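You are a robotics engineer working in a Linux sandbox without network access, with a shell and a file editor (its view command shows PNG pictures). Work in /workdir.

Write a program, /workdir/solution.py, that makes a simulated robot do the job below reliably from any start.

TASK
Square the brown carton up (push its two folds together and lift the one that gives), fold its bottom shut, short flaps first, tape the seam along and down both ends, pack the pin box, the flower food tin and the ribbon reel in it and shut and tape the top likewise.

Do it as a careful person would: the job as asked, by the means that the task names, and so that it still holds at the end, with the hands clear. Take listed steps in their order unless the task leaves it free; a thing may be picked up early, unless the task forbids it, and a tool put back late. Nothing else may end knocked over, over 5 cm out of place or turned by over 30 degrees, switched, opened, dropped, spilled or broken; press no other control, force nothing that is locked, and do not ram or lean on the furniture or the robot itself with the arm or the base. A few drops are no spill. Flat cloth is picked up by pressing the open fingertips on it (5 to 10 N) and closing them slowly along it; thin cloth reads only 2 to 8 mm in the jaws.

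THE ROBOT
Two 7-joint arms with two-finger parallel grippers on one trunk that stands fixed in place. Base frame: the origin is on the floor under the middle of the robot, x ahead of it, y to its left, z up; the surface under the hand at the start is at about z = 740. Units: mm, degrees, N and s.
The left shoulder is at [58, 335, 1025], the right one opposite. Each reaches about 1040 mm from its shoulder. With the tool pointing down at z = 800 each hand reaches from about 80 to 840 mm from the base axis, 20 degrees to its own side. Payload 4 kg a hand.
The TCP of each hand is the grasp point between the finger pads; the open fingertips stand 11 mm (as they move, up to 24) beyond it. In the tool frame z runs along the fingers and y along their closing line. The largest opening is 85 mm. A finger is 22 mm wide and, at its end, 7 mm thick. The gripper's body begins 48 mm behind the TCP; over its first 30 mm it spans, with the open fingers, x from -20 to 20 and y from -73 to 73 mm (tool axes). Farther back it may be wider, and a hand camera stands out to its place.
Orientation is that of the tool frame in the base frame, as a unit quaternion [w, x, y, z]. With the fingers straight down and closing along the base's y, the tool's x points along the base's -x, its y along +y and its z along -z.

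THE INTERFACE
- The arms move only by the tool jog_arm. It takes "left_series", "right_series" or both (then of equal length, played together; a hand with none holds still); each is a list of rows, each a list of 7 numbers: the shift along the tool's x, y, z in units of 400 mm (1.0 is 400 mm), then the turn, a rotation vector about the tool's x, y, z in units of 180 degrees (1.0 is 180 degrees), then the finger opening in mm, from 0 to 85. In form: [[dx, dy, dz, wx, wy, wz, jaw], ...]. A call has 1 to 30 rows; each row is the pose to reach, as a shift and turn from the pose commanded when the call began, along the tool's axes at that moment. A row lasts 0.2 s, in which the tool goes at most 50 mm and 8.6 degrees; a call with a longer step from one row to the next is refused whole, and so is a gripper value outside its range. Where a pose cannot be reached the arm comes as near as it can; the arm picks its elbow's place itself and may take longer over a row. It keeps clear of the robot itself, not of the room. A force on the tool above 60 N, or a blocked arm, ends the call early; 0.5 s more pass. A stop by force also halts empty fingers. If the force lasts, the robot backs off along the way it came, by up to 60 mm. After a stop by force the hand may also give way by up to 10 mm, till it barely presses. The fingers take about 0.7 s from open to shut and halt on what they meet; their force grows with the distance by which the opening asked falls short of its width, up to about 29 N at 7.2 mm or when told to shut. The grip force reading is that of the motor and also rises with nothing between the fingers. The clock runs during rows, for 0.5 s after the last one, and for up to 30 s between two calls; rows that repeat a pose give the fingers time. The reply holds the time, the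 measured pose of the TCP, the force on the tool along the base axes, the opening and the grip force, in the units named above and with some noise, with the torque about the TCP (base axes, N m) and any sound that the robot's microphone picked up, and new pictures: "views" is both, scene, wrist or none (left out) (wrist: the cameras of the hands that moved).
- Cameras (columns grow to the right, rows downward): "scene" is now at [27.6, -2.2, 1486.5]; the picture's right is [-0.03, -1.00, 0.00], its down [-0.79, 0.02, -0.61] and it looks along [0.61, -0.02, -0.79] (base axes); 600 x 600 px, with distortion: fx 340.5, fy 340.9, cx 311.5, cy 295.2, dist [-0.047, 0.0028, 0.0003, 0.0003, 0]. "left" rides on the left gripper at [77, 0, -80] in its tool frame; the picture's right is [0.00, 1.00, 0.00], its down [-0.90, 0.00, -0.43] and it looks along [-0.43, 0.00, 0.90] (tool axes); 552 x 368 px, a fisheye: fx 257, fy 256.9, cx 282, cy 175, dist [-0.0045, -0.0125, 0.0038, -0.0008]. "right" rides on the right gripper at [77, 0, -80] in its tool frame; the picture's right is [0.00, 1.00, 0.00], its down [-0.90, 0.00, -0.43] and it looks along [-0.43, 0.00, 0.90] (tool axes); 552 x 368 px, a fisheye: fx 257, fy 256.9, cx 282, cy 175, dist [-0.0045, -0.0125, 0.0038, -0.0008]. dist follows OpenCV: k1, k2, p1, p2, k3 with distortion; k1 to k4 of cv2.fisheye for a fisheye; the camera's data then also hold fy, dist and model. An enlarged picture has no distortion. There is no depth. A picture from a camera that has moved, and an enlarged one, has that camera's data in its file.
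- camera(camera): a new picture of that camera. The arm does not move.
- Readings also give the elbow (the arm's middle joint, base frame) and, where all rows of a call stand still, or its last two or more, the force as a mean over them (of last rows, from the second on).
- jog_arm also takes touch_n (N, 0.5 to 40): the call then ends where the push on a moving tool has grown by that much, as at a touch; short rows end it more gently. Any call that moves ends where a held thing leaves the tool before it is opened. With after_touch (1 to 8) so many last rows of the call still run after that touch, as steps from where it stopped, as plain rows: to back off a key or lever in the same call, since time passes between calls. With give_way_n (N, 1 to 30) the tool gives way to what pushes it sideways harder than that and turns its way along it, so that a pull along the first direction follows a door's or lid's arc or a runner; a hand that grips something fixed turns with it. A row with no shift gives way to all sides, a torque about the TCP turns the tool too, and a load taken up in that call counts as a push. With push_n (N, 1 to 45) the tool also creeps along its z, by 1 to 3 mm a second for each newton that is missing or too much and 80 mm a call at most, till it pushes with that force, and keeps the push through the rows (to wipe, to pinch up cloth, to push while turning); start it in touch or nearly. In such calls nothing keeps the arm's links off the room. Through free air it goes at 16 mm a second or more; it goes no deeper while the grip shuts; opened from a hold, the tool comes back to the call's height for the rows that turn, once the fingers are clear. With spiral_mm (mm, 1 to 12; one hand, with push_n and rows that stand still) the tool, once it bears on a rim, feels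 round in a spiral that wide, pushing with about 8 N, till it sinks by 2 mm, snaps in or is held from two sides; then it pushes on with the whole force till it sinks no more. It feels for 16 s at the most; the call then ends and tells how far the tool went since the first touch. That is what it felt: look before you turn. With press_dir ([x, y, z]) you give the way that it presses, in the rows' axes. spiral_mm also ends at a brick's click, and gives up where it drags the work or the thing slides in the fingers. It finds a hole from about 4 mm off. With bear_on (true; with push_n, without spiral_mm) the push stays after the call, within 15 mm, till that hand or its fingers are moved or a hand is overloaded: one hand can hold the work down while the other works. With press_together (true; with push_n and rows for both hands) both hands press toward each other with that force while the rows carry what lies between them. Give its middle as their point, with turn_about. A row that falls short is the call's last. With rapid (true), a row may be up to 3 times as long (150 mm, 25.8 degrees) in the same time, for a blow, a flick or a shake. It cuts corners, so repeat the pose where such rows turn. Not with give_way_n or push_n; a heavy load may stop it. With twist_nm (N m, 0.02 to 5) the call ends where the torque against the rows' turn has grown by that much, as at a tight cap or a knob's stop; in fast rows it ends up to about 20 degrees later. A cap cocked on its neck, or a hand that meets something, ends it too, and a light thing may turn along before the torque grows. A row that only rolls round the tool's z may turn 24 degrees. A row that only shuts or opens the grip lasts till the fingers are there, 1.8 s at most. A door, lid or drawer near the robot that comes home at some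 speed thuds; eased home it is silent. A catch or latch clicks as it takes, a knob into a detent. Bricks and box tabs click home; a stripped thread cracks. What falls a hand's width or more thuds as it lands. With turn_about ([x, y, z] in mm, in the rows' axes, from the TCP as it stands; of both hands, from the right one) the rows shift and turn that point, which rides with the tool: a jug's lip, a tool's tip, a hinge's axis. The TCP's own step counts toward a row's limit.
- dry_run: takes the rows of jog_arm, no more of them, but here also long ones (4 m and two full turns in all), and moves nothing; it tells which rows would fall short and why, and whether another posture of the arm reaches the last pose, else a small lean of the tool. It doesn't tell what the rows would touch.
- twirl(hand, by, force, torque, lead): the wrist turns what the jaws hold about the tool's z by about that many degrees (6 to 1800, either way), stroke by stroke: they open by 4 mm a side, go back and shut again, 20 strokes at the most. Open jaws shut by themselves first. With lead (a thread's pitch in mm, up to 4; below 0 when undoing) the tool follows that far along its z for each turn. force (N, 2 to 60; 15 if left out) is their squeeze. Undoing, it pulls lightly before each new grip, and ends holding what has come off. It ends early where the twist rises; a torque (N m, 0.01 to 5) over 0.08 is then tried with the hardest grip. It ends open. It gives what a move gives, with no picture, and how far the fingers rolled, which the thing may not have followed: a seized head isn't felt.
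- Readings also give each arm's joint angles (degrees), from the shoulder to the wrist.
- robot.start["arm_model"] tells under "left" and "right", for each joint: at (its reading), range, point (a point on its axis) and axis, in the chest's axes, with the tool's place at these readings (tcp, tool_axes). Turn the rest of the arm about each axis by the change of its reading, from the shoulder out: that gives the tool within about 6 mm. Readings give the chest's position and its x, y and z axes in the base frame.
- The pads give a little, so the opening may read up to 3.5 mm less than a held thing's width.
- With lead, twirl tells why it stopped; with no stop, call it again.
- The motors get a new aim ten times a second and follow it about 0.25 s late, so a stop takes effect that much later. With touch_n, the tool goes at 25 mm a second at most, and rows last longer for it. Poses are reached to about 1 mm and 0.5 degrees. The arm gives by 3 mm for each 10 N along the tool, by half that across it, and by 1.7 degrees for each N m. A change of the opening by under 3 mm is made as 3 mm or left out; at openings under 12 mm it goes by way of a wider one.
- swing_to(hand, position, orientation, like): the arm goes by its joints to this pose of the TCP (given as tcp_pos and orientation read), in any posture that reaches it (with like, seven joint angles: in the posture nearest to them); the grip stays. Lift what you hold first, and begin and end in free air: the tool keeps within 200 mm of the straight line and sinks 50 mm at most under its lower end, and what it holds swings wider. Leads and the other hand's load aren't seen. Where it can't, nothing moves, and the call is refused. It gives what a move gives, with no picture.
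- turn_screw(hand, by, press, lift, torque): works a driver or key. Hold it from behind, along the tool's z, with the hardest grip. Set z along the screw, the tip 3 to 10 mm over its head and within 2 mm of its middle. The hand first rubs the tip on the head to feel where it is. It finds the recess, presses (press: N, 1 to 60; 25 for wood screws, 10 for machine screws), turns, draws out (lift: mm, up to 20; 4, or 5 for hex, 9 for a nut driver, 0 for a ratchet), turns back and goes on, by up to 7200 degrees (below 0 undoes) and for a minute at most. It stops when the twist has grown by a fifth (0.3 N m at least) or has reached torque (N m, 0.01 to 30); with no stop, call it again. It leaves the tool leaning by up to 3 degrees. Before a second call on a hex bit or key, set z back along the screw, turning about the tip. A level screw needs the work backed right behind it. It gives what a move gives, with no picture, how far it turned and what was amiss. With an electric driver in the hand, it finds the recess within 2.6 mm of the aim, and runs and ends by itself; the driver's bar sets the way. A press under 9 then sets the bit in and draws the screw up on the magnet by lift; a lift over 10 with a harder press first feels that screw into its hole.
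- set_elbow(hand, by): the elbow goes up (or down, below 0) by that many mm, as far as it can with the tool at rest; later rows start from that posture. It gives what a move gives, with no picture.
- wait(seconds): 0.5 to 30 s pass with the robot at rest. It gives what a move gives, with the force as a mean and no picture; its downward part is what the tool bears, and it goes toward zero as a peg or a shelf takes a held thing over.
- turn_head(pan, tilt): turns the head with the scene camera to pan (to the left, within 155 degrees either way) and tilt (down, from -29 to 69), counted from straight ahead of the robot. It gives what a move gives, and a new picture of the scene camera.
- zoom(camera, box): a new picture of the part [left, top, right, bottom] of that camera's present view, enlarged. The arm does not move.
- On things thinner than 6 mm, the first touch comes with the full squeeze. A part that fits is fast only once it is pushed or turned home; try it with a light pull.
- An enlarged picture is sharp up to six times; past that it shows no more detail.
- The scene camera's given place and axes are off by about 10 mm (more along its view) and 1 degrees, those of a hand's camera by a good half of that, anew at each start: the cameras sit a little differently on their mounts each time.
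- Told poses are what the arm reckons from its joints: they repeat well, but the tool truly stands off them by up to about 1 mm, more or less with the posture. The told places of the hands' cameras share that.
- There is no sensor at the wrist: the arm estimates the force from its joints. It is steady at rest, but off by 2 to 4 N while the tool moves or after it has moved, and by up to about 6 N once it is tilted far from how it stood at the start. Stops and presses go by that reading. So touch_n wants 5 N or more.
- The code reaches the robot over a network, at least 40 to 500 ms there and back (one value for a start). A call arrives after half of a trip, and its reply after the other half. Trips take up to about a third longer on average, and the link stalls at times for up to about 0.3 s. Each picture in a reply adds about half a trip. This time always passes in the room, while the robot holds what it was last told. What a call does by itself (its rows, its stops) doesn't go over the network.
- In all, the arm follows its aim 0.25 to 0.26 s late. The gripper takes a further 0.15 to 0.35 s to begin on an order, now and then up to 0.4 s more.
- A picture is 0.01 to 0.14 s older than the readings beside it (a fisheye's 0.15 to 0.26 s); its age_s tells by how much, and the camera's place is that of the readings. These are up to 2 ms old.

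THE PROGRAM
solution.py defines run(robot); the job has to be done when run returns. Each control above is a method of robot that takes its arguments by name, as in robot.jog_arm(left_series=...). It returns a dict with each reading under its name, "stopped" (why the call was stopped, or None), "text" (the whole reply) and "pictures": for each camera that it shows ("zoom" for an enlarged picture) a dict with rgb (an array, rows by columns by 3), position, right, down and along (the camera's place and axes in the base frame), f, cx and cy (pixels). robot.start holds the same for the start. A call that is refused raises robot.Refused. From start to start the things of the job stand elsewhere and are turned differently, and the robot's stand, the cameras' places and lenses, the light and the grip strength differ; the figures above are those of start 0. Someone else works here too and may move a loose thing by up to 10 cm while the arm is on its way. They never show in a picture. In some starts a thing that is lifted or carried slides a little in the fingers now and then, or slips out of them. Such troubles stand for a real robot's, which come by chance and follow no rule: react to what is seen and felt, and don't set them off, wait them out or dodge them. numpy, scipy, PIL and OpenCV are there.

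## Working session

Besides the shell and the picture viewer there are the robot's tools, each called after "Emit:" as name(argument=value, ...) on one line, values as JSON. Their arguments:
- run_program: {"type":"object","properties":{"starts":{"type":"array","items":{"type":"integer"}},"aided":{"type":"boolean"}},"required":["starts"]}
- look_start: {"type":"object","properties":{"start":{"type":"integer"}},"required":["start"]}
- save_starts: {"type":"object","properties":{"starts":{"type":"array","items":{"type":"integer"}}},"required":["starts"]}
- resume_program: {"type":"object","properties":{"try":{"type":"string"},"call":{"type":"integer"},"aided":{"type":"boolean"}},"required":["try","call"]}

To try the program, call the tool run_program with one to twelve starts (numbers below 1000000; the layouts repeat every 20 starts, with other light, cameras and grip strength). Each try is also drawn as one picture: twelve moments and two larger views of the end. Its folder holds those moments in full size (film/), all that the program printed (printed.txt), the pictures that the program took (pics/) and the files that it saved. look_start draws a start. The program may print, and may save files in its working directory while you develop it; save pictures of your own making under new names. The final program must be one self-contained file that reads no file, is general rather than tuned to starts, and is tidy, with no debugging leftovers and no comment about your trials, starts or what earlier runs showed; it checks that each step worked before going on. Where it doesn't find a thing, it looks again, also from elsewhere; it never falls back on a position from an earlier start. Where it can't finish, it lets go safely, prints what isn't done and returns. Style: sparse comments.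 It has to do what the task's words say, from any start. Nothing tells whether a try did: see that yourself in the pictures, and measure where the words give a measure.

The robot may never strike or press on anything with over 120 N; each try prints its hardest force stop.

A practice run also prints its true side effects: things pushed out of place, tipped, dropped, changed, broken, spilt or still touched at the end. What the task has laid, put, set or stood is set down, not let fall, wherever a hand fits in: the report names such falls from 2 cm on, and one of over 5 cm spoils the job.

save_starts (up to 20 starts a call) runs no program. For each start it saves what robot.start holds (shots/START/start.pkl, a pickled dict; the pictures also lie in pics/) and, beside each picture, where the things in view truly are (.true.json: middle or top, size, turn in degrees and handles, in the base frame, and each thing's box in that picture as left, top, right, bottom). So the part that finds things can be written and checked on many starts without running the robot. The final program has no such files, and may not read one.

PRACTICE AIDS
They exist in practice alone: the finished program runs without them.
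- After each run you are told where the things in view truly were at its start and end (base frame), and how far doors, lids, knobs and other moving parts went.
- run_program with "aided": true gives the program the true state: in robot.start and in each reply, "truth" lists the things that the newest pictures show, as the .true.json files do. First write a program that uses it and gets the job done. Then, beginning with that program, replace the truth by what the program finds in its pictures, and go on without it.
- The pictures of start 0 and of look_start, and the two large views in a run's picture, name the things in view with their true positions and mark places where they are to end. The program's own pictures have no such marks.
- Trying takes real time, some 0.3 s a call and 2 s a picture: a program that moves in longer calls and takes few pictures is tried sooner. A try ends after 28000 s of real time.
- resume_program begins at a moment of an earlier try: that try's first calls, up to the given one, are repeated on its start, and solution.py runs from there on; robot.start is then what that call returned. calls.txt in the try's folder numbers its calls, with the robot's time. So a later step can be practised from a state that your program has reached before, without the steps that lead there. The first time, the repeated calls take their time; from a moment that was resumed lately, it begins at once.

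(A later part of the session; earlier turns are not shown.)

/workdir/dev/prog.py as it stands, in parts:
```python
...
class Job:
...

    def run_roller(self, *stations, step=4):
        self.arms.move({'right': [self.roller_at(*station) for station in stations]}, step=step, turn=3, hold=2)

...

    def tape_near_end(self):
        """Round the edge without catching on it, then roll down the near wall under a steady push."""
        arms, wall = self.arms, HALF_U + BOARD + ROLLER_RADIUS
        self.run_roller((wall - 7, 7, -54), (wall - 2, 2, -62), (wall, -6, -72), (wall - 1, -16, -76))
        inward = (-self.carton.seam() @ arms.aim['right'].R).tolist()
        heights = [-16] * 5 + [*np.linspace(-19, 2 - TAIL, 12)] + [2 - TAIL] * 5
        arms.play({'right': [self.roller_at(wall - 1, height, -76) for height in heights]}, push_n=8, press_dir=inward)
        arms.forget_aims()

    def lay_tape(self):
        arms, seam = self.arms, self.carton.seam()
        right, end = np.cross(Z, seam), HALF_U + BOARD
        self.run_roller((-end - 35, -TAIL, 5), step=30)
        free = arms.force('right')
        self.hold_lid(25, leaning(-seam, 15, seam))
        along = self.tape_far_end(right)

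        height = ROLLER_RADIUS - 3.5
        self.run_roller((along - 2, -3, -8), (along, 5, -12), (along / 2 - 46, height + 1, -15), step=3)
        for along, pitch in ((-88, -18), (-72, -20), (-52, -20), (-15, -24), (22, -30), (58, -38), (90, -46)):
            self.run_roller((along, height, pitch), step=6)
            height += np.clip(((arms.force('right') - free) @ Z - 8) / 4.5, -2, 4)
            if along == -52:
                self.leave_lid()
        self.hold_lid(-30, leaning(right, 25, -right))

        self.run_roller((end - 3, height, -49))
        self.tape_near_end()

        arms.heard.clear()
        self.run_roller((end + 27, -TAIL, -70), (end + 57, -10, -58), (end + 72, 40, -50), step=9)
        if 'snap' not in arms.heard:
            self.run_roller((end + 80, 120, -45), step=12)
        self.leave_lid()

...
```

```bash
cd /workdir/runs; sort -k2 -n /tmp/mon.txt | tail -1; echo; sed -n '/== 13/,$p' 044_start19/log.txt | cut -c1-170 | head -30; echo; sed -n '/== 13/,$p' 044_start5/log.txt | cut -c1-200; echo;  sed -n '/== 2/,$p' 044_start9/log.txt | cut -c1-220 | tail -22
```

```text
20:33:49 3351 2.06 18

== 13 tape the top  t=738.2 real=1223
  [746] z58 1.25 tape gun [ 583.8 -495.8  769. ] yaw 9.7 ERR [-0.2  0.2  0. ] -0.3 
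  [768] z59 1.02 carton [ 510.5 -130.9  792.8] yaw -167.8 skew 88 ERR [1.2 1.1 0.8] [ 0.  -0.  -0.5] true skew 89 folds ?/89/90/89 45/86/45/86 
  [771] z60 1.00 gun in hand [ 43.8 -17.  -13.6] -14.540838420950294 true [ 44.4 -16.3 -13.2] tau -14.3
  [886] z61 1.14 carton [ 511.2 -131.1  792.8] yaw -167.6 skew 88 ERR [-0.1  0.9  0.8] [ 0.  -0.  -0.2] true skew 89 folds 90/89/90/? 90/90/90/90 
   folds [93, 90]
  [886] z61 1.26 carton [ 511.5 -131.2  792.8] yaw -167.7 skew 88 ERR [0.2 0.8 0.8] [ 0.  -0.  -0.3] true skew 89 folds 90/89/90/? 90/90/90/90 
   tape (-95, 0) True [[6, -16, -62], [4, -17, -63]]
   tape (-30, 0) True [[5, -15, -54], [3, -17, -55]]
   tape (35, 0) True [[11, -4, -24], [9, -5, -25]]
   tape (103.5, -30) False [[2, 2, 2], [0, 0, 0]]
   !! [885.8] ('the tape does not cover the seam',) @ attempt:1454 > tape:1360
Trying to tape the top: the tape does not cover the seam
  [897] z63 1.26 carton [ 511.5 -131.2  792.8] yaw -167.7 skew 88 ERR [0.2 0.8 0.8] [ 0.  -0.  -0.3] folds ?/?/?/? 90/90/90/90 
  [897] z64 1.29 tape gun [ 586.2 -497.6  769. ] yaw 9.2 ERR [-0.8  0.4  0. ] 0.2 
  [904] z65 1.27 tape gun [ 586.2 -497.6  769. ] yaw 9.2 ERR [-0.8  0.4  0. ] 0.2 
  [926] z66 1.02 carton [ 512.7 -131.5  792.8] yaw -168.8 skew 88 ERR [1.4 0.5 0.8] [ 0.  -0.  -1.5] true skew 89 folds ?/89/90/89 90/90/90/90 
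  [930] z67 0.99 gun in hand [ 44.8 -17.  -15.9] -13.085209855015131 true [ 45.9 -17.  -15.6] tau -12.8
  [1046] z68 1.13 carton [ 513.6 -131.6  792.8] yaw -167.7 skew 88 ERR [-0.3  0.2  0.8] [ 0.  -0.   0.2] true skew 89 folds 90/89/90/? 90/90/90/90 
   folds [93, 90]
  [1046] z68 1.25 carton [ 513.9 -131.4  792.8] yaw -167.8 skew 88 ERR [-0.   0.5  0.8] [ 0.  -0.   0.1] true skew 89 folds 90/89/90/? 90/90/90/90 
   tape (-95, 0) True [[5, -16, -62], [4, -17, -63]]
   tape (-30, 0) True [[5, -15, -54], [3, -17, -55]]
   tape (35, 0) True [[10, -5, -26], [9, -6, -26]]
   tape (103.5, -30) False [[1, 2, 2], [0, 0, 0]]
   !! [1045.5] ('the tape does not cover the seam',) @ attempt:1454 > tape:1360
Trying to tape the top: the tape does not cover the seam
  [1056] z70 1.25 carton [ 513.9 -131.4  792.8] yaw -167.8 skew 88 ERR [-0.   0.5  0.8] [ 0.  -0.   0.1] folds ?/?/?/? 90/90/90/90 
  [1056] z71 1.28 tape gun [ 591.4 -499.9  769. ] yaw 8.9 ERR [-0.6  0.1  0. ] -0.1 
  [1063] z72 1.28 tape gun [ 591.4 -499.9  769. ] yaw 8.9 ERR [-0.6  0.1  0. ] -0.1 

== 13 tape the top  t=675.0 real=1181
  [683] z57 1.23 tape gun [ 702.6 -517.9  769. ] yaw 2.7 ERR [1.6 0.1 0. ] -0.3 
  [687] z58 1.24 tape gun [ 702.6 -517.9  769. ] yaw 2.7 ERR [1.6 0.1 0. ] -0.3 
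  [708] z59 0.70 carton [ 511.3 -132.6  792.8] yaw -169.5 skew 84 ERR [3.  2.  0.8] [ 0.  -0.  -0.5] true skew 88 folds ?/89/90/89 45/88/45/88 
  [711] z60 0.96 gun in hand [ 39.8 -17.   -7.1] -11.833833799264818 true [ 41.  -16.8  -7. ] tau -12.2
  [817] z61 0.87 carton [ 517.8 -129.4  792.8] yaw -169.5 skew 84 ERR [8.5 2.2 0.8] [ 0.  -0.  -0.5] true skew 87 folds 90/?/90/89 90/90/90/90 
   folds [57, 93]
  [817] z61 1.03 carton [ 518.6 -129.3  792.8] yaw -169.3 skew 84 ERR [9.3 2.3 0.8] [ 0.  -0.  -0.3] true skew 87 folds 90/?/90/89 90/90/90/90 
   !! [817.1] ('the tape does not cover the seam',) @ attempt:1454 > tape:1360
Trying to tape the top: the tape does not cover the seam
  [827] z63 1.02 carton [ 519.2 -129.3  792.8] yaw -169.3 skew 84 ERR [9.8 2.3 0.8] [ 0.  -0.  -0.3] folds ?/?/?/? 90/90/90/90 
  [827] z64 1.28 tape gun [ 697.5 -519.   769. ] yaw 2.9 ERR [1.5 0.  0. ] -0.1 
  [833] z65 1.25 tape gun [ 697.5 -519.   769. ] yaw 2.9 ERR [1.5 0.  0. ] -0.1 
   !! [843.5] ('it slipped out of the fingers',) @ attempt:1454 > tape:1348 > right_gun:1228 > fly:611 > move:592 > play:566
Trying to tape the top: it slipped out of the fingers
  [850] z67 1.02 carton [ 518.8 -129.3  792.8] yaw -169.3 skew 84 ERR [9.5 2.3 0.8] [ 0.  -0.  -0.3] folds ?/?/?/? 90/90/90/90 
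   !! [849.8] ('the tape gun is not where it was',) @ attempt:1453 > take_stock:1443 > locate:802
  [850] z68 0.01 tape gun [ 697.5 -519.   769. ] yaw 2.9 ERR [ 90.5 122.    2. ] 27.9 tilt 176 FAILED
   ![868] fly:611 left hand out of reach, approached as far as the arm can: row 10 (row 10: joint 6 at its end (1 is at the shoulder); short by 22.0 mm and 0.0 degrees)
   !! [867.6] ('a pose is out of reach',) @ attempt:1453 > take_stock:1445 > find:778 > fly:611 > move:592 > play:575
Trying to tape the top: a pose is out of reach
   ![870] let_go:1432 left hand out of reach, approached as far as the arm can: row 1 (row 1: joint 6 at its end (1 is at the shoulder); short by 9.0 mm and 0.0 degrees)
  [874] z71 1.03 carton [ 518.8 -129.3  792.8] yaw -169.3 skew 84 ERR [9.5 2.3 0.8] [ 0.  -0.  -0.3] folds ?/?/?/? 90/90/90/90 
   !! [874.1] ('the tape gun is not where it was',) @ attempt:1453 > take_stock:1443 > locate:802
  [874] z72 0.01 tape gun [ 697.5 -519.   769. ] yaw 2.9 ERR [ 90.5 122.    2. ] 27.9 tilt 176 FAILED
   ![891] fly:611 left hand out of reach, approached as far as the arm can: row 10 (row 10: joint 6 at its end (1 is at the shoulder); short by 23.0 mm and 0.0 degrees)
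   !! [891.2] ('a pose is out of reach',) @ attempt:1453 > take_stock:1445 > find:778 > fly:611 > move:592 > play:575
Trying to tape the top: a pose is out of reach
Not done: step 13 tape the top
   ![894] let_go:1432 left hand out of reach, approached as far as the arm can: row 1 (row 1: joint 6 at its end (1 is at the shoulder); short by 8.0 mm and 0.0 degrees)

   !! [168.4] ('a pose is out of reach',) @ attempt:1454 > turn_up:1074 > roll:1054 > together:596 > move:592 > play:575
Trying to stand it bottom up: a pose is out of reach
  [179] z30 0.44 carton [424.2 -93.4 813.5] yaw -91.0 skew 94 true skew 36 folds ?/1/?/1 ?/?/?/0 
  [179] z31 1.24 tape gun [ 498.3 -428.7  769. ] yaw 12.0 ERR [-0.7  1.3  0. ] -0.0 
  [179] z32 1.73 pin box [621.1 128.2 754. ] yaw 129.8 ERR [0.1 0.2 0. ] -0.2 
  [179] z33 1.82 ribbon reel [374.3 197.8 755. ] yaw 0.0 ERR [0.3 0.8 0. ] 0.0 
  [179] z34 1.73 flower food tin [480.9 180.9 760. ] yaw 0.0 ERR [-0.1 -0.1  0. ] 0.0 
   ![192] fly:611 left hand out of reach, approached as far as the arm can: row 9 (row 9: joint 4 at its end (1 is at the shoulder); short by 5.0 mm and 3.0 degrees)
  [192] z35 0.44 carton [424.2 -93.2 813.5] yaw -91.2 skew 94 ERR [ -53.8 -104.2   -0.2] [0.  0.  1.6] true skew 36 folds 0/1/0/1 0/0/?/0 
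   !! [215.2] ('the carton is not where it was',) @ attempt:1454 > turn_up:1074 > roll:1069 > locate:802
  [215] z36 -0.08 carton [ 510.  -135.   861.5] yaw -90.0 skew 94 ERR [  29.  -154.    47.8] [ 3.1 90.   3.1] true skew 31 folds 0/?/0/1 0/0/0/0 FAILED
Trying to stand it bottom up: the carton is not where it was
   !! [223.3] ('the carton is not where it was',) @ attempt:1453 > take_stock:1443 > locate:802
  [223] z38 -0.07 carton [ 510.  -135.   861.5] yaw -90.0 skew 94 true skew 31 folds ?/1/?/1 ?/0/?/0 FAILED
  [243] z41 0.42 carton [404.2 -26.1 813.5] yaw -179.7 skew 94 true skew 31 folds ?/1/?/1 ?/0/?/0 
  [243] z42 1.24 tape gun [ 498.3 -428.7  769. ] yaw 12.0 ERR [-0.7  1.3  0. ] -0.0 
  [243] z43 1.68 pin box [623.1 130.7 754. ] yaw 130.4 ERR [0.1 0.7 0. ] -0.6 
  [243] z44 1.82 ribbon reel [374.3 197.8 755. ] yaw 0.0 ERR [0.3 0.8 0. ] 0.0 
  [243] z45 1.73 flower food tin [480.9 180.9 760. ] yaw 0.0 ERR [-0.1 -0.1  0. ] 0.0 
   !! [242.9] ('the carton lies with its ends toward the hands',) @ attempt:1454 > turn_up:1074 > roll:1031
Trying to stand it bottom up: the carton lies with its ends toward the hands
Not done: step 3 stand it bottom up
```

```bash
cd /workdir/runs; sed -n '/== 2/,$p' 044_start9/log.txt | cut -c1-220 | head -40 | grep -v "tape gun\|pin box\|reel\|food"; grep "bend_over\|open_up" 044_start9/moves.txt | sed -e 's/q\[[^]]*\]//g' | cut -c1-200; cd 044_start9; ls v*carton.jpg | tr '\n' ' '
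```

```text
== 2 square the carton up  t=17.4 real=57
  [53] z13 1.45 carton [481.9 -46.8 813.5] yaw -107.2 skew 2 ERR [ 0.9  0.2 -0.2] [ 0.   0.  -0.4] folds ?/?/0/? ?/?/0/? 
  [60] z14 1.28 carton [481.9 -46.8 813.5] yaw -107.2 skew 2 ERR [ 0.9  0.2 -0.2] [ 0.   0.  -0.4] true skew 2 folds 0/?/0/0 0/?/0/0 
  [70] z16 1.49 carton [477.9 -30.5 813.5] yaw -92.4 skew 2 ERR [ 0.9  0.5 -0.2] [ 0.   0.  -0.1] folds ?/?/0/? ?/?/0/? 
  [77] z17 1.49 carton [477.9 -30.5 813.5] yaw -92.4 skew 2 ERR [ 0.9  0.5 -0.2] [ 0.   0.  -0.1] true skew 2 folds 0/?/0/0 0/?/0/0 
  [99] z18 1.49 carton [478.8 -31.4 813.5] yaw -92.6 skew 35 ERR [ 0.8  0.6 -0.2] [ 0.   0.  -0.3] true skew 35 folds 0/0/0/0 0/?/0/0 
  [133] z20 0.40 carton [430.5 -74.  813.5] yaw -93.9 skew 89 ERR [-49.5 -90.   -0.2] [ 0.   0.  -0.5] true skew 40 folds 0/0/?/0 0/0/0/0 
  [133] z20 0.42 carton [429.7 -86.3 813.5] yaw -93.8 skew 94 ERR [ -50.3 -102.3   -0.2] [ 0.   0.  -0.3] true skew 40 folds 0/0/?/0 0/0/0/0 
== 3 stand it bottom up  t=132.9 real=247
  [141] z21 0.42 carton [429.8 -86.2 813.5] yaw -93.7 skew 94 ERR [ -50.2 -102.2   -0.2] [ 0.   0.  -0.3] true skew 40 folds 0/0/0/0 0/0/?/0 
   ![146] roll:1060 right hand out of reach, approached as far as the arm can: row 2 (row 2: joint 4, 7 at its end (1 is at the shoulder); short by 7.0 mm and 1.0 degrees)
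   !! [146.2] ('a pose is out of reach',) @ attempt:1454 > turn_up:1074 > roll:1060 > together:596 > move:592 > play:575
Trying to stand it bottom up: a pose is out of reach
  [157] z23 0.44 carton [424.2 -93.2 813.5] yaw -91.2 skew 94 true skew 36 folds ?/1/?/1 ?/?/?/0 
  [166] z28 0.44 carton [424.2 -93.2 813.5] yaw -91.2 skew 94 ERR [ -53.8 -104.2   -0.2] [0.  0.  1.6] true skew 36 folds 0/1/0/1 0/0/?/0 
   ![168] roll:1054 left hand out of reach, approached as far as the arm can: row 1 (row 1: joint 4 at its end (1 is at the shoulder); short by 38.0 mm and 0.0 degrees)
   !! [168.4] ('a pose is out of reach',) @ attempt:1454 > turn_up:1074 > roll:1054 > together:596 > move:592 > play:575
Trying to stand it bottom up: a pose is out of reach
  [179] z30 0.44 carton [424.2 -93.4 813.5] yaw -91.0 skew 94 true skew 36 folds ?/1/?/1 ?/?/?/0 
   ![192] fly:611 left hand out of reach, approached as far as the arm can: row 9 (row 9: joint 4 at its end (1 is at the shoulder); short by 5.0 mm and 3.0 degrees)
  [192] z35 0.44 carton [424.2 -93.2 813.5] yaw -91.2 skew 94 ERR [ -53.8 -104.2   -0.2] [0.  0.  1.6] true skew 36 folds 0/1/0/1 0/0/?/0 
   !! [215.2] ('the carton is not where it was',) @ attempt:1454 > turn_up:1074 > roll:1069 > locate:802
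  [215] z36 -0.08 carton [ 510.  -135.   861.5] yaw -90.0 skew 94 ERR [  29.  -154.    47.8] [ 3.1 90.   3.1] true skew 31 folds 0/?/0/1 0/0/0/0 FAILED
Trying to stand it bottom up: the carton is not where it was
   !! [223.3] ('the carton is not where it was',) @ attempt:1453 > take_stock:1443 > locate:802
  [223] z38 -0.07 carton [ 510.  -135.   861.5] yaw -90.0 skew 94 true skew 31 folds ?/1/?/1 ?/0/?/0 FAILED
  [243] z41 0.42 carton [404.2 -26.1 813.5] yaw -179.7 skew 94 true skew 31 folds ?/1/?/1 ?/0/?/0 
[94.0] square:1016>open_up:970 | l29 [483 88 760] F[3.2 3.3 0.6] M[11 19 -3] w70.7  | r29 [474 -153 895] F[-2.2 -1.5 9.8] M[-2 -15 13] w71.8 
[95.7] square:1016>open_up:972 | r12 [469 -226 872] F[-1.5 1.8 -0.3] M[-32 -25 0] w69.9  !! stopped in row 7 (right hand): the held thing left the tool; the commanded pose is now the measured one
[97.7] square:1016>open_up:972 | r7 [468 -272 827] F[-0.4 2.1 0.1] M[-30 -20 4] w69.9 
[99.1] square:1016>open_up:973 | r4 [465 -321 957] F[-0.4 1.1 0. ] M[-5 -4 3] w69.9 
[104.9] bend_over:998>fly:611 | r15 [468 -290 909] F[0.7 2.6 -0.3] M[6 -13 21] w28.9 
[105.9] square:1018>bend_over:999 | r2 [468 -281 835] F[-0.6 2.9 -1.2] M[14 -11 19] w28.9 
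[112.0] square:1018>bend_over:1000 | (l F[1.6 10.6 2. ]) | r24 [476 -127 879] F[-0.7 -3.7 8.8] M[-14 -35 5] w58.1 
[113.7] square:1018>bend_over:1002 | r12 [475 -124 890] F[-1.7 0. 0.9] M[-11 -30 -1] w54.4  !! stopped in row 4 (right hand): the held thing left the tool; the commanded pose is now the measured one
[116.3] square:1018>bend_over:1002 | r10 [476 -120 903] F[-2.2 -1.8 3.3] M[4 -27 17] w55.1 
[118.5] square:1018>bend_over:1003 | l7 [488 200 950] F[0.7 0.8 -1.2] M[-9 16 -7] w70.3 
[123.3] square:1018>bend_over:1004 | r21 [480 -22 857] F[-2.6 1. 0.6] M[-9 -45 8] w54.0 
[126.1] square:1018>bend_over:1005 | r11 [474 -124 903] F[-0.8 1.5 -0.3] M[-33 -19 14] w54.0 
[127.5] square:1018>bend_over:1006 | r4 [474 -124 977] F[-1.1 2. 0.3] M[-30 -6 13] w54.0 
v05_carton.jpg v13_carton.jpg v14_carton.jpg v16_carton.jpg v17_carton.jpg v18_carton.jpg v20_carton.jpg v21_carton.jpg v23_carton.jpg v28_carton.jpg v30_carton.jpg v35_carton.jpg v36_carton.jpg v38_carton.jpg v41_carton.jpg 
```

```bash
cd /workdir/runs; sed -n '/== 2/,/== 13/p' 044_start5/log.txt | grep "carton \[\|==" | cut -c1-150; awk -F'[][]' '$2>680' 044_start5/moves.txt | grep "take_gun\|right_gun" | cut -c1-300
```

```text
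== 2 square the carton up  t=16.8 real=63
  [36] z10 1.42 carton [ 517.1 -116.   813.5] yaw -69.6 skew 2 ERR [ 0.1 -0.  -0.2] [0. 0. 0.] true skew 2 folds 0/?/0/0 0/?/0/0 
  [45] z12 1.48 carton [ 537.7 -111.5  813.5] yaw -85.4 skew 2 ERR [ 0.7  0.5 -0.2] [ 0.  0. -0.] folds ?/?/0/? ?/?/0/? 
  [52] z13 1.47 carton [ 537.7 -111.5  813.5] yaw -85.4 skew 2 ERR [ 0.7  0.5 -0.2] [ 0.  0. -0.] true skew 2 folds 0/?/0/0 0/?/0/0 
  [75] z14 1.49 carton [ 538.5 -112.3  813.5] yaw -85.4 skew 35 ERR [ 1.5 -0.3 -0.2] [ 0.  0. -0.] true skew 35 folds 0/0/0/0 0/?/0/0 
  [110] z15 0.45 carton [536.5 -76.2 813.5] yaw -85.9 skew 89 ERR [ 0.5 -1.2 -0.2] [0.  0.  0.1] true skew 38 folds 0/0/0/0 0/?/0/0 
  [110] z15 1.44 carton [535.9 -75.6 813.5] yaw -86.1 skew 40 ERR [-0.1 -0.6 -0.2] [ 0.   0.  -0.1] true skew 38 folds 0/0/0/0 0/?/0/0 
  [153] z16 1.04 carton [ 537.4 -105.1  813.5] yaw -85.9 skew 89 ERR [  0.4 -14.1  -0.2] [0.  0.  0.1] true skew 82 folds ?/0/0/0 0/0/0/0 
  [153] z16 1.29 carton [537.4 -92.2 813.5] yaw -85.5 skew 84 ERR [ 0.4 -1.2 -0.2] [0.  0.  0.5] true skew 82 folds ?/0/0/0 0/0/0/0 
== 3 stand it bottom up  t=153.2 real=278
  [159] z17 1.31 carton [537.  -92.8 813.5] yaw -86.1 skew 84 ERR [-0.  -1.8 -0.2] [ 0.   0.  -0.1] true skew 82 folds 0/0/0/0 0/0/0/0 
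  [176] z18 0.99 carton [ 510.  -133.1  861.5] yaw -89.9 skew 84 ERR [ 0.2 -0.1  0.5] [-0.  -0.   0.1] true skew 88 folds 0/0/0/0 0/0/?/0 
== 4 fold the short bottom flaps  t=176.1 real=322
  [184] z19 0.98 carton [ 510.6 -133.5  861.5] yaw -90.0 skew 84 ERR [ 0.8 -0.5  0.5] [-0. -0.  0.] true skew 88 folds 0/0/0/0 0/0/0/0 
  [198] z20 0.98 carton [ 506.6 -129.5  861.5] yaw -86.9 skew 84 ERR [-4.2  4.2  0.5] [-0.  -0.   3.6] true skew 87 folds 0/81/0/86 1/0/?/0 
  [198] z20 0.96 carton [ 505.6 -129.8  861.5] yaw -86.7 skew 84 ERR [-5.1  3.9  0.5] [-0.  -0.   3.9] true skew 87 folds 0/81/0/86 1/0/?/0 
  [203] z21 0.95 carton [ 505.5 -129.8  861.5] yaw -86.8 skew 84 ERR [-5.2  3.9  0.5] [-0.  -0.   3.8] true skew 87 folds 0/81/0/86 1/0/0/0 
  [216] z22 0.99 carton [ 505.4 -125.2  861.5] yaw -87.8 skew 84 ERR [-4.3  4.2  0.5] [-0.  -0.   3.4] true skew 87 folds -1/92/0/94 1/0/?/0 
  [216] z22 1.01 carton [ 505.7 -125.5  861.5] yaw -87.8 skew 84 ERR [-4.1  3.9  0.5] [-0.  -0.   3.3] true skew 87 folds -1/92/0/94 1/0/?/0 
== 5 fold the long bottom flaps  t=216.5 real=400
  [223] z23 0.87 carton [ 504.1 -125.2  861.5] yaw -87.8 skew 84 ERR [-5.7  4.3  0.5] [-0.  -0.   3.4] true skew 87 folds -1/92/0/94 1/0/0/0 
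  [239] z24 1.05 carton [ 506.7 -136.   861.5] yaw 9.9 skew 84 ERR [-2.1  0.3  0.5] [ 0.  -0.   0.1] true skew 87 folds 0/87/0/92 1/?/0/0 
  [247] z25 1.04 carton [ 506.7 -136.   861.5] yaw 9.9 skew 84 ERR [-2.1  0.3  0.5] [ 0.  -0.   0.1] true skew 87 folds 0/87/0/92 1/0/0/0 
  [260] z26 1.09 carton [ 506.8 -134.7  861.5] yaw 9.8 skew 84 ERR [-3.   0.6  0.5] [ 0.  -0.   0.1] true skew 87 folds 45/89/45/92 0/0/0/? 
  [260] z26 1.12 carton [ 506.5 -134.7  861.5] yaw 9.8 skew 84 ERR [-3.3  0.6  0.5] [ 0.  -0.   0.1] true skew 87 folds 45/89/45/92 0/0/0/? 
== 6 tape the bottom  t=260.0 real=465
  [290] z28 0.76 carton [ 505.9 -134.5  861.5] yaw 10.3 skew 84 ERR [-4.   0.8  0.5] [ 0.  -0.   0.6] true skew 87 folds 45/89/45/92 ?/0/0/0 
  [394] z30 1.01 carton [ 510.8 -133.9  861.5] yaw 11.5 skew 84 ERR [-0.8 -0.2  0.5] [ 0. -0. -0.] true skew 87 folds 90/90/90/92 0/?/1/0 
  [394] z30 1.10 carton [ 511.1 -133.9  861.5] yaw 11.5 skew 84 ERR [-0.5 -0.2  0.5] [ 0. -0. -0.] true skew 87 folds 90/90/90/92 0/?/1/0 
== 7 turn it over  t=393.6 real=716
  [403] z31 1.12 carton [ 510.8 -133.5  861.5] yaw 11.5 skew 84 ERR [-0.9  0.2  0.5] [ 0.  -0.  -0.1] true skew 87 folds 90/90/90/92 0/?/1/0 
  [421] z32 0.78 carton [ 516.7 -141.4  843.5] yaw 88.7 skew 84 ERR [ 4.2 -7.  -3.1] [-2.9  0.1 -2.4] true skew 87 folds 90/89/90/91 0/?/1/0 
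  [425] z33 0.79 carton [ 517.1 -141.6  843.5] yaw 88.9 skew 84 ERR [ 4.5 -7.2 -3.1] [-2.9  0.1 -2.3] true skew 87 folds 90/89/90/91 0/1/1/0 
  [442] z34 1.01 carton [ 517.2 -134.3  792.8] yaw -178.8 skew 84 ERR [ 1.6 -1.1  0.8] [-0. -0.  0.] true skew 87 folds 90/89/90/? 0/1/1/0 
== 8 pack the pin box  t=442.5 real=800
  [463] z37 1.01 carton [ 517.5 -134.3  792.8] yaw -178.8 skew 84 ERR [ 2.  -1.1  0.8] [-0. -0.  0.] true skew 87 folds 90/89/90/89 0/1/1/0 
== 9 pack the ribbon reel  t=492.4 real=886
  [512] z41 1.02 carton [ 516.7 -134.3  792.8] yaw -178.8 skew 84 ERR [ 2.1 -1.1  0.8] [-0. -0.  0.] true skew 87 folds 90/89/90/89 0/1/1/0 
== 10 pack the flower food tin  t=534.7 real=948
  [555] z45 1.01 carton [ 520.4 -134.4  792.8] yaw -179.0 skew 84 ERR [ 1.9 -1.1  0.8] [-0.  -0.  -0.1] true skew 87 folds 90/89/90/89 0/1/1/0 
== 11 fold the short top flaps  t=576.3 real=1008
  [580] z47 0.85 carton [ 520.4 -134.6  792.8] yaw -179.1 skew 84 ERR [ 1.8 -1.3  0.8] [-0.  -0.  -0.2] true skew 87 folds 90/89/90/89 0/1/1/0 
  [595] z48 0.91 carton [ 513.6 -138.3  792.8] yaw 87.0 skew 84 ERR [ 3.8 -4.3  0.8] [-0.  0. -3.] true skew 87 folds 90/89/?/89 0/1/1/0 
  [601] z49 0.91 carton [ 513.7 -138.3  792.8] yaw 86.9 skew 84 ERR [ 4.  -4.3  0.8] [-0.   0.  -3.1] true skew 87 folds 90/89/90/89 0/1/1/0 
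  [615] z50 0.99 carton [ 513.3 -146.7  792.8] yaw 87.4 skew 84 ERR [ 3.6 -4.4  0.8] [-0.   0.  -3.1] true skew 87 folds 90/?/90/89 0/82/0/80 
  [615] z50 1.03 carton [ 513.4 -146.6  792.8] yaw 87.5 skew 84 ERR [ 3.7 -4.4  0.8] [-0.   0.  -3.1] true skew 87 folds 90/?/90/89 0/82/0/80 
  [620] z51 1.03 carton [ 513.5 -146.6  792.8] yaw 87.5 skew 84 ERR [ 3.7 -4.4  0.8] [-0.   0.  -3.1] true skew 87 folds 90/?/90/89 0/82/0/80 
  [633] z52 1.02 carton [ 514.2 -150.4  792.8] yaw 87.7 skew 84 ERR [ 3.4 -4.1  0.8] [-0.   0.  -2.8] true skew 87 folds 90/?/90/89 0/87/0/85 
  [633] z52 1.03 carton [ 514.2 -150.4  792.8] yaw 87.5 skew 84 ERR [ 3.5 -4.1  0.8] [-0.   0.  -3.1] true skew 87 folds 90/?/90/89 0/87/0/85 
== 12 fold the long top flaps  t=633.3 real=1107
  [640] z53 0.80 carton [ 514.1 -150.4  792.8] yaw 87.5 skew 84 ERR [ 3.3 -4.1  0.8] [-0.  0. -3.] true skew 87 folds 90/?/90/89 0/87/0/85 
  [654] z54 1.06 carton [ 512.1 -135.4  792.8] yaw -171.0 skew 84 ERR [ 3.3 -0.1  0.8] [ 0.  -0.  -0.8] true skew 87 folds 90/89/90/? 0/86/0/85 
  [662] z55 1.03 carton [ 511.8 -134.3  792.8] yaw -171.5 skew 84 ERR [3.  0.9 0.8] [ 0.  -0.  -1.2] true skew 87 folds 90/89/90/89 0/86/0/85 
  [675] z56 1.08 carton [ 510.7 -132.7  792.8] yaw -169.6 skew 84 ERR [2.4 1.9 0.8] [ 0.  -0.  -0.6] true skew 88 folds 90/?/90/89 45/88/45/88 
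  [675] z56 1.11 carton [ 510.4 -132.9  792.8] yaw -169.5 skew 84 ERR [2.1 1.6 0.8] [ 0.  -0.  -0.5] true skew 88 folds 90/?/90/89 45/88/45/88 
== 13 tape the top  t=675.0 real=1181
[685.8] take_gun:1187>approach:846 | r2 [641 -529 958] F[-0.5 0.2 -0.5] M[-7 12 0] w50.4 q[-30 49 -29 52 21 83 4]
[688.6] tape:1346>take_gun:1188 | r2 [656 -538 833] F[1.9 0.9 0.3] M[-15 23 -3] w50.4 q[-31 58 -29 58 26 69 8]
[692.5] tape:1346>take_gun:1189 | r13 [656 -537 769] F[0. 1.4 -1.8] M[-27 -5 22] w50.4 q[-30 62 -27 61 27 62 7]
[694.0] take_gun:1191>grip:617 | r1 [656 -537 769] F[-1. 1.5 -1.1] M[-37 -28 31] w22.0 q[-30 62 -27 61 27 62 7]
[696.5] tape:1346>take_gun:1195 | r9 [655 -537 1038] F[0.4 0. -5.4] M[-10 29 -14] w22.0 q[-26 52 -28 29 23 102 15]
[699.3] right_gun:1228>fly:611 | l11 [406 54 1109] F[0. 1.1 0.5] M[11 7 7] w0.0 q[-57 59 -94 128 -53 12 119] | r11 [450 -351 1130] F[-1.6 1.7 -6.1] M[11 -14 22] w22.0 q[-20 11 -21 79 4 90 -80]
[702.0] tape:1348>right_gun:1230 | l6 [421 -35 1109] F[-0.2 2.5 1.4] M[11 16 10] w0.0 q[-38 68 -99 125 -58 -9 124] | r6 [430 -150 1200] F[0.6 2. -5.4] M[17 23 0] w22.0 q[-25 15 -28 79 -37 94 -82]
[703.0] tape:1348>right_gun:1231 | l2 [431 -94 1109] F[1.5 2.1 1.3] M[10 18 -12] w0.0 q[-26 71 -100 120 -53 -17 120] | (r F[1. 1.6 -5.8])
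[707.1] tape:1348>right_gun:1232 | (l F[-1.3 7.9 3.9]) | r18 [432 -154 1198] F[2.9 -3.8 -12.4] M[19 0 -29] w22.0 q[-38 42 -34 106 -71 98 -44]
[708.5] tape:1348>right_gun:1233 | l4 [403 64 1109] F[-0.3 1.9 1.4] M[6 12 15] w0.0 q[-59 58 -93 129 -54 15 120] | (r F[1.1 1.4 -8.2])
[834.7] tape:1346>take_gun:1188 | r2 [650 -539 834] F[-1.3 1.2 -0.8] M[-4 -22 9] w50.4 q[-34 59 -36 59 33 71 4]
[837.9] tape:1346>take_gun:1189 | r13 [650 -539 768] F[-0.1 0.9 -0.4] M[-19 14 15] w50.4 q[-34 64 -34 62 34 64 3]
[839.4] take_gun:1191>grip:617 | r1 [650 -539 768] F[-0.5 1. -0.1] M[-19 19 17] w22.0 q[-34 64 -34 62 34 64 3]
[841.9] tape:1346>take_gun:1195 | r9 [650 -539 1037] F[0. -0.3 -5.4] M[-12 14 4] w22.0 q[-28 52 -36 31 28 102 13]
[843.5] right_gun:1228>fly:611 | l15 [478 113 1009] F[0.4 0.3 0.5] M[3 19 9] w0.0 q[-6 18 -24 99 -19 53 19] | r15 [586 -478 1068] F[0.7 -0.6 -1.4] M[24 0 2] w0.0 q[-32 38 -36 55 21 93 -21] !! heard: thud // stopped in row 5 (right hand): the held thing left the tool; the commanded pose is now the me
```

```bash
cd /workdir/runs; for s in 19 13 16 1 5; do echo "-- $s"; grep -A1 "tape_near_end" 044_start$s/moves.txt | grep -v "^--" | sed -e 's/q\[[^]]*\]//g' -e 's/tape_near_end/tne/g' -e 's/run_roller/rr/' -e 's/lay_tape/lt/' | cut -c1-170 | head -8; grep "tape (103" 044_start$s/log.txt; done
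```

```text
-- 19
[424.8] tne:1293>rr:1256 | (l F[-0.4 -0.8 11.9]) | r30 [229 -179 983] F[-4.3 1. -2.9] M[-30 47 7] w21.8 
[426.4] tne:1293>rr:1256 | (l F[-0.4 -0.8 11.8]) | r4 [227 -179 975] F[-4.4 0.2 -2.3] M[-27 35 -12] w21.8 
[431.5] lt:1317>tne:1296 | (l F[1.5 -1.4 11.2]) | r22 [233 -178 945] F[-7.7 0.9 -3.3] M[-4 50 -11] w22.2  !! heard: rip, rip
[436.5] lt:1320>rr:1256 | (l F[1. -0.8 11.5]) | r21 [218 -182 1100] F[-1.7 0.5 -5.4] M[21 20 -24] w22.2  !! heard: snap
[847.4] tne:1293>rr:1256 | (l F[-0.1 1.4 11.9]) | r30 [227 -189 916] F[-9.4 -0.4 4. ] M[21 -95 -1] w23.0 
[848.9] tne:1293>rr:1256 | (l F[0.3 1.3 12. ]) | r4 [225 -189 909] F[-10.2 -0.8 5.3] M[26 -84 -23] w23.8 
[854.0] lt:1317>tne:1296 | (l F[1.5 1.1 10.7]) | r22 [218 -191 878] F[-9.4 -1. 4.9] M[36 -126 -25] w28.1 
[859.0] lt:1320>rr:1256 | (l F[1.2 1.1 11.2]) | r21 [228 -190 1028] F[-1. 0.8 -4.2] M[4 18 -28] w22.6 
   tape (103.5, -30) True [[11, -5, -30], [13, -3, -28]]
   tape (103.5, -30) False [[2, 2, 2], [0, 0, 0]]
   tape (103.5, -30) False [[1, 2, 2], [0, 0, 0]]
   tape (103.5, -30) False [[1, 1, 1], [-1, -1, -2]]
   tape (103.5, -30) False [[2, 1, 2], [-1, -1, -1]]
-- 13
[431.1] tne:1293>rr:1256 | (l F[-0.8 0.6 13.7]) | r30 [209 -186 982] F[-3.4 -1.8 -2.6] M[-8 43 -34] w22.0 
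[432.6] tne:1293>rr:1256 | (l F[-0.7 0.5 13.5]) | r4 [207 -186 974] F[-1.7 -3.4 -0.6] M[-27 12 -38] w22.0 
[437.7] lt:1317>tne:1296 | (l F[1.4 0. 12.7]) | r22 [212 -185 944] F[-6.4 -3. -2.9] M[1 64 -26] w22.0  !! heard: rip, rip
[442.6] lt:1320>rr:1256 | (l F[0.9 0.7 13.1]) | r21 [196 -189 1097] F[-3.9 -2.1 -2.4] M[-1 10 -73] w22.0  !! heard: snap
[881.6] tne:1293>rr:1256 | (l F[1.2 1.3 13.2]) | r30 [205 -189 913] F[-3.1 -1.2 -2.4] M[-4 50 -3] w22.0  !! heard: rip
[883.1] tne:1293>rr:1256 | (l F[1.2 1.3 13.1]) | r4 [203 -189 906] F[-6.9 -3.4 -1.8] M[2 48 -25] w22.0 
[888.3] lt:1317>tne:1296 | (l F[1.3 1.3 13. ]) | r22 [204 -188 876] F[-7. -3.5 -2.4] M[3 35 -8] w22.0  !! heard: rip, rip
[893.0] lt:1320>rr:1256 | (l F[1.1 1.3 13.2]) | r20 [194 -191 1029] F[-2.6 -3. -2.9] M[-2 43 -38] w22.0  !! heard: snap
   tape (103.5, -30) True [[14, -3, -25], [14, -1, -24]]
   tape (103.5, -30) True [[13, -3, -23], [11, -4, -26]]
-- 16
[416.3] tne:1293>rr:1256 | (l F[-1.2 0.9 11.3]) | r30 [194 -186 981] F[-4.5 -3.6 1.5] M[-78 72 -7] w22.1 
[417.7] tne:1293>rr:1256 | (l F[-1.1 0.8 11.2]) | r4 [192 -186 974] F[-3.6 -3. 1.5] M[-82 71 14] w22.1 
[422.7] lt:1317>tne:1296 | (l F[0.4 0.1 10.5]) | r22 [195 -186 943] F[-7.4 -1.7 3.5] M[-106 95 4] w22.1  !! heard: rip, rip
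[427.5] lt:1320>rr:1256 | (l F[-0.3 0.8 11.2]) | r21 [182 -189 1098] F[1. -1.6 3.1] M[-111 48 43] w22.1  !! heard: snap
[805.2] tne:1293>rr:1256 | (l F[-1.2 1.1 13.8]) | r30 [189 -188 920] F[-9.2 -6.1 13.4] M[-84 -66 9] w22.9 
[806.8] tne:1293>rr:1256 | (l F[0.2 0.5 13.2]) | r5 [186 -189 910] F[-10.1 -4.5 12.7] M[-70 -68 14] w23.1 
[811.8] lt:1317>tne:1296 | (l F[0.4 0.5 13.2]) | r22 [192 -189 875] F[-7.5 -3.1 3.5] M[-95 92 20] w22.5  !! heard: rip, rip, snap, rip
[816.4] lt:1320>rr:1256 | (l F[0.1 0.6 13.3]) | r20 [180 -192 1028] F[-0.7 -2.6 1.9] M[-89 54 21] w22.1  !! heard: snap
   tape (103.5, -30) True [[11, -4, -26], [13, -2, -24]]
   tape (103.5, -30) True [[9, -5, -18], [12, -2, -16]]
-- 1
[370.4] tne:1293>rr:1256 | (l F[-0.5 0.1 13.7]) | r30 [234 -189 982] F[6. 2.9 -1.3] M[-44 39 105] w22.0 
[371.8] tne:1293>rr:1256 | (l F[-0.4 0. 13.6]) | r4 [232 -190 975] F[3.7 3.5 -3.6] M[-14 52 80] w22.0 
[376.8] lt:1317>tne:1296 | (l F[7.5 0.3 10.6]) | r22 [250 -186 945] F[-5. 1.8 -2.3] M[-41 128 106] w22.0  !! heard: rip, rip
[381.8] lt:1320>rr:1256 | (l F[4.6 0.1 10.9]) | r22 [223 -191 1095] F[5.8 2.1 -2.7] M[-24 46 81] w22.0  !! heard: snap
[756.5] tne:1293>rr:1256 | (l F[1.2 1.4 11.6]) | r30 [236 -190 916] F[2. 3.7 -0.8] M[-52 54 106] w22.0  !! heard: rip
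[758.1] tne:1293>rr:1256 | (l F[1.2 1.2 11.6]) | r5 [233 -190 905] F[0.2 3.5 -2.8] M[-27 73 96] w22.0 
[763.1] lt:1317>tne:1296 | (l F[6.6 0.2 9.2]) | r22 [248 -187 875] F[-5.9 0.5 0.1] M[-71 104 93] w22.0  !! heard: rip, rip, snap, rip
[768.0] lt:1320>rr:1256 | (l F[4.5 1. 10.4]) | r21 [224 -193 1027] F[5.3 2.7 -1. ] M[-41 19 84] w22.0  !! heard: snap
   tape (103.5, -30) True [[10, -7, -33], [15, -2, -27]]
   tape (103.5, -30) True [[10, -7, -27], [10, -6, -28]]
-- 5
[361.4] tne:1293>rr:1256 | (l F[-0.9 3.8 12.4]) | r30 [228 -186 982] F[3.1 0.7 -7.1] M[47 46 25] w22.0 
[362.8] tne:1293>rr:1256 | (l F[-0.8 3.8 12.3]) | r4 [227 -186 974] F[2.4 1.8 -6.8] M[34 55 5] w22.0 
[367.8] lt:1317>tne:1296 | (l F[4.9 1.5 10.9]) | r22 [242 -183 945] F[-7.8 1. -6.1] M[39 116 16] w22.0  !! heard: rip, rip
[372.5] lt:1320>rr:1256 | (l F[4.1 2.4 11.5]) | r21 [218 -188 1095] F[1.1 3.2 -6.6] M[68 42 -2] w22.0  !! heard: snap
[780.9] tne:1293>rr:1256 | (l F[-1.4 -0.4 10.5]) | r30 [229 -184 918] F[-6.9 -0.1 6.1] M[100 -114 48] w22.0 
[782.2] tne:1293>rr:1256 | (l F[-1. -0.5 10.4]) | r4 [228 -184 911] F[-9.3 -0.6 6.1] M[114 -114 26] w22.4 
[787.2] lt:1317>tne:1296 | (l F[0.8 -0.5 9.7]) | r22 [223 -185 881] F[-8.5 -1.8 9.6] M[94 -211 14] w26.0 
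[792.2] lt:1320>rr:1256 | (l F[1. 0.3 10.1]) | r22 [240 -184 1021] F[5. 1.4 -7.8] M[65 44 33] w22.0  !! heard: rip
   tape (103.5, -30) True [[9, -8, -34], [13, -3, -29]]
```

```bash
cd /workdir/runs; for r in 038_start0 038_start3 038_start13; do echo "-- $r"; grep "bend_over" $r/moves.txt | sed -e 's/q\[[^]]*\]//g' -e 's/; the commanded.*//' -e 's/square:[0-9]*>//' | cut -c1-150 | head -14; grep "skew" $r/printed.txt | tail -n 2 | cut -c1-140; done; for s in 1 13 16 19 5; do echo "-- 044 $s"; grep "bend_over" 044_start$s/moves.txt | sed -e 's/q\[[^]]*\]//g' -e 's/; the commanded.*//' -e 's/square:[0-9]*>//' | cut -c1-150 | grep ":100[0245]" | head -6; done
```

```text
-- 038_start0
[104.7] bend_over:934>fly:590 | r14 [507 -265 916] F[0.5 -2.1 0.5] M[-11 13 -11] w30.4  !! right joints allow a turn about the tool's z of: [240.0, -2
[105.8] bend_over:935 | r2 [505 -255 842] F[-0.9 0.5 1.8] M[-33 4 -30] w30.4  !! right joints allow a turn about the tool's z of: [240.0, -200.0]
[111.9] bend_over:941 | r25 [489 -111 878] F[-1.2 -8.6 8. ] M[14 -9 -46] w60.8  !! right joints allow a turn about the tool's z of: [220.0, -230.0]
[113.5] bend_over:942 | l7 [455 152 832] F[0.9 0. 1.8] M[4 5 12] w70.3  !! left joints allow a turn about the tool's z of: [350.0, -120.0] // stopped 
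[115.1] bend_over:942 | l5 [448 214 950] F[0.8 -0.4 2.3] M[8 16 0] w70.3  !! left joints allow a turn about the tool's z of: [350.0, -90.0]
[120.1] bend_over:943 | r22 [477 -9 838] F[-1.7 -1.5 -0.6] M[5 -4 -26] w67.6  !! right joints allow a turn about the tool's z of: [200.0, -250.0]
[125.0] bend_over:944 | r19 [489 -110 875] F[-0.1 -1.1 0.7] M[0 11 -37] w54.8  !! right joints allow a turn about the tool's z of: [220.0, -230.0]
[127.0] bend_over:945 | r7 [492 -128 901] F[0.1 -1.6 0.2] M[-4 17 -32] w54.8  !! right joints allow a turn about the tool's z of: [220.0, -230.0]
[128.1] bend_over:946 | r3 [498 -188 961] F[-3.5 -2.5 -0.7] M[14 -7 -67] w54.8  !! right joints allow a turn about the tool's z of: [210.0, -230.0]
  [134] z15 -0.03 carton [477.2 -11.6 813.5] yaw -83.3 skew 89 ERR [  17.2 -180.6   -0.2] [0.  0.  0.9] true skew 38 folds 0/?/0/0 1/0/0/0 F
    self.measure_skew(self.locate(carton), (*range(35, 80, 5), *range(80, 98, 2)))
-- 038_start3
[110.5] bend_over:934>fly:590 | r14 [538 -364 915] F[0.6 -4.1 0.7] M[9 8 55] w29.6  !! right joints allow a turn about the tool's z of: [230.0, -210.0
[111.5] bend_over:935 | r2 [540 -355 841] F[1.1 -2.2 1. ] M[-14 10 51] w30.0  !! right joints allow a turn about the tool's z of: [240.0, -200.0]
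[118.0] bend_over:941 | r25 [568 -211 879] F[-0.1 -6.5 9.7] M[67 7 40] w57.2  !! right joints allow a turn about the tool's z of: [220.0, -230.0]
[120.2] bend_over:942 | l7 [627 109 950] F[1. 0.2 -0.3] M[-21 13 -39] w70.8  !! left joints allow a turn about the tool's z of: [300.0, -90.0]
[125.2] bend_over:943 | r22 [586 -112 838] F[-0.9 -2.4 1.8] M[45 -15 21] w69.6  !! right joints allow a turn about the tool's z of: [190.0, -250.0]
[130.1] bend_over:944 | r19 [567 -211 874] F[0.5 -0.2 -0.8] M[2 21 4] w54.4  !! right joints allow a turn about the tool's z of: [220.0, -230.0]
[132.1] bend_over:945 | r7 [564 -228 901] F[-0.5 0.2 -1.3] M[6 -7 5] w54.4  !! right joints allow a turn about the tool's z of: [220.0, -230.0]
[133.3] bend_over:946 | r3 [552 -288 961] F[0.3 -1.1 0.7] M[-12 -3 30] w54.4  !! right joints allow a turn about the tool's z of: [210.0, -230.0]
  [139] z15 -0.08 carton [ 585.6 -114.7  813.5] yaw -100.8 skew 89 ERR [ -32.4 -177.7   -0.2] [0.  0.  0.2] true skew 37 folds 0/0/0/0 0/?/0
    self.measure_skew(self.locate(carton), (*range(35, 80, 5), *range(80, 98, 2)))
-- 038_start13
[155.6] bend_over:934>fly:590 | r14 [474 -315 916] F[-2.2 -2.8 0.9] M[29 13 5] w30.0  !! right joints allow a turn about the tool's z of: [240.0, -220
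[156.7] bend_over:935 | r2 [474 -306 842] F[-4.9 -1.6 1.2] M[30 -19 -44] w30.0  !! right joints allow a turn about the tool's z of: [250.0, -200.0]
[162.9] bend_over:941 | r25 [485 -163 877] F[-4.1 -10.4 7.9] M[50 -18 -11] w62.0  !! right joints allow a turn about the tool's z of: [230.0, -240.0]
[164.1] bend_over:942 | l7 [498 95 814] F[-0.6 -0.8 0.4] M[14 -13 7] w69.2  !! left joints allow a turn about the tool's z of: [330.0, -120.0] // stop
[166.1] bend_over:942 | l6 [502 167 950] F[0.5 -1.1 2. ] M[23 2 -9] w69.2  !! left joints allow a turn about the tool's z of: [340.0, -100.0]
[171.8] bend_over:943 | r22 [491 -59 838] F[-1.4 -1.9 0.1] M[50 -8 8] w69.6  !! right joints allow a turn about the tool's z of: [200.0, -260.0]
[176.3] bend_over:944 | r19 [484 -160 875] F[-2. -1.6 0.8] M[25 -23 -15] w54.8  !! right joints allow a turn about the tool's z of: [230.0, -240.0]
[178.4] bend_over:945 | r7 [483 -178 901] F[-2.2 0.3 -0.7] M[51 -26 -24] w54.8  !! right joints allow a turn about the tool's z of: [220.0, -240.0]
[179.7] bend_over:946 | r3 [479 -238 961] F[-1.1 -0.8 0.2] M[32 5 4] w54.8  !! right joints allow a turn about the tool's z of: [210.0, -240.0]
  [185] z21 -0.04 carton [491.  -61.5 813.5] yaw -93.9 skew 89 ERR [ -13.  -185.5   -0.2] [0.  0.  0.1] true skew 35 folds 0/0/0/0 0/?/0/0 F
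    self.measure_skew(self.locate(carton), (*range(35, 80, 5), *range(80, 98, 2)))
-- 044 1
[93.2] bend_over:1000 | (l F[2.1 6.7 1.9]) | r24 [494 -201 877] F[1.6 -10. 8.1] M[-19 38 50] w64.0 
[95.1] bend_over:1002 | r12 [494 -196 894] F[1.2 -1.5 3.4] M[-22 43 14] w53.7  !! stopped in row 6 (right hand): the held thing left the tool
[97.3] bend_over:1002 | r8 [495 -190 905] F[-3.5 -0.8 8. ] M[-11 -7 -5] w53.7 
[104.9] bend_over:1004 | r21 [497 -94 864] F[-3.1 -3.7 12. ] M[1 -3 15] w57.6 
[106.0] bend_over:1005 | r11 [496 -115 880] F[2.7 -1.1 1. ] M[32 39 2] w54.8  !! stopped in row 4 (right hand): the held thing left the tool
[108.4] bend_over:1005 | r9 [494 -195 907] F[1.8 -0.1 5.4] M[18 22 9] w55.2 
-- 044 13
[144.6] bend_over:1000 | (l F[1.1 9.8 3.2]) | r25 [548 -111 878] F[-5.5 -14.4 7.5] M[59 -32 -12] w64.4 
[147.0] bend_over:1002 | r12 [547 -104 899] F[-1.5 -3. 2.8] M[33 -35 8] w55.2  !! stopped in row 7 (right hand): the held thing left the tool
[149.2] bend_over:1002 | r7 [548 -98 905] F[0.4 -2.6 5.6] M[53 -7 16] w56.0 
[156.3] bend_over:1004 | r21 [554 -2 865] F[-1.8 -5.8 14. ] M[36 -31 30] w56.0 
[159.2] bend_over:1005 | r11 [546 -102 907] F[-2.9 0.4 6.1] M[39 -26 2] w54.4 
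[187.8] bend_over:1000 | r25 [543 -123 881] F[-4.8 -4. 15.2] M[73 -45 -4] w54.8 
-- 044 16
[138.2] bend_over:1000 | r24 [522 -103 876] F[-1.5 -9.4 6. ] M[15 2 31] w64.5 
[140.1] bend_over:1002 | r12 [522 -98 892] F[-1.3 -1. 1.3] M[-12 0 20] w54.8  !! stopped in row 5 (right hand): the held thing left the tool
[142.4] bend_over:1002 | r9 [522 -92 903] F[-0.6 -1. 0.7] M[2 -6 33] w55.6 
[149.4] bend_over:1004 | r21 [518 6 863] F[-2.7 -2.3 11.7] M[7 -20 22] w56.7 
[150.4] bend_over:1005 | r11 [518 -15 877] F[-0.2 2.2 2.7] M[-15 -5 35] w54.8  !! stopped in row 3 (right hand): the held thing left the tool
[153.0] bend_over:1005 | r10 [521 -98 906] F[-0.9 3.6 5.6] M[-44 -14 57] w54.8 
-- 044 19
[121.9] bend_over:1000 | (l F[-0.7 7.4 0.5]) | r24 [544 -183 878] F[-1.2 -3.3 4.6] M[-8 -19 -22] w60.5 
[123.8] bend_over:1002 | r12 [543 -182 890] F[-1. -0.4 1. ] M[-27 9 -11] w55.8  !! stopped in row 4 (right hand): the held thing left the tool
[126.5] bend_over:1002 | r10 [544 -174 903] F[-0.7 0.1 2.7] M[-17 -2 -1] w56.6 
[133.8] bend_over:1004 | r21 [556 -77 863] F[-2.7 -1.2 10.5] M[3 4 8] w57.3 
[135.7] bend_over:1005 | r11 [553 -99 880] F[-0.1 0.6 -0.3] M[-15 24 1] w55.8  !! stopped in row 4 (right hand): the held thing left the tool
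[138.2] bend_over:1005 | r9 [544 -180 906] F[0.2 0.9 3.7] M[2 17 22] w55.8 
-- 044 5
[88.5] bend_over:1000 | (l F[-0.3 7.4 1.4]) | r24 [548 -211 877] F[2.5 -10. 6.1] M[48 21 31] w61.9 
[90.6] bend_over:1002 | r12 [547 -206 894] F[-0.1 0.2 -0.4] M[-9 -8 -3] w55.3  !! stopped in row 5 (right hand): the held thing left the tool
[93.0] bend_over:1002 | r9 [547 -200 904] F[0.3 0.1 4.1] M[-2 -9 -2] w56.0 
[99.7] bend_over:1004 | r21 [538 -102 857] F[-0.9 0.4 -0.3] M[2 -22 13] w55.3 
[102.4] bend_over:1005 | r11 [546 -204 904] F[0. -0.2 0.7] M[-2 9 11] w55.3 
[131.6] bend_over:1000 | (l F[-0.2 5. -0.3]) | r24 [543 -170 880] F[0.2 -3.8 8.1] M[17 21 -20] w56.4 
```

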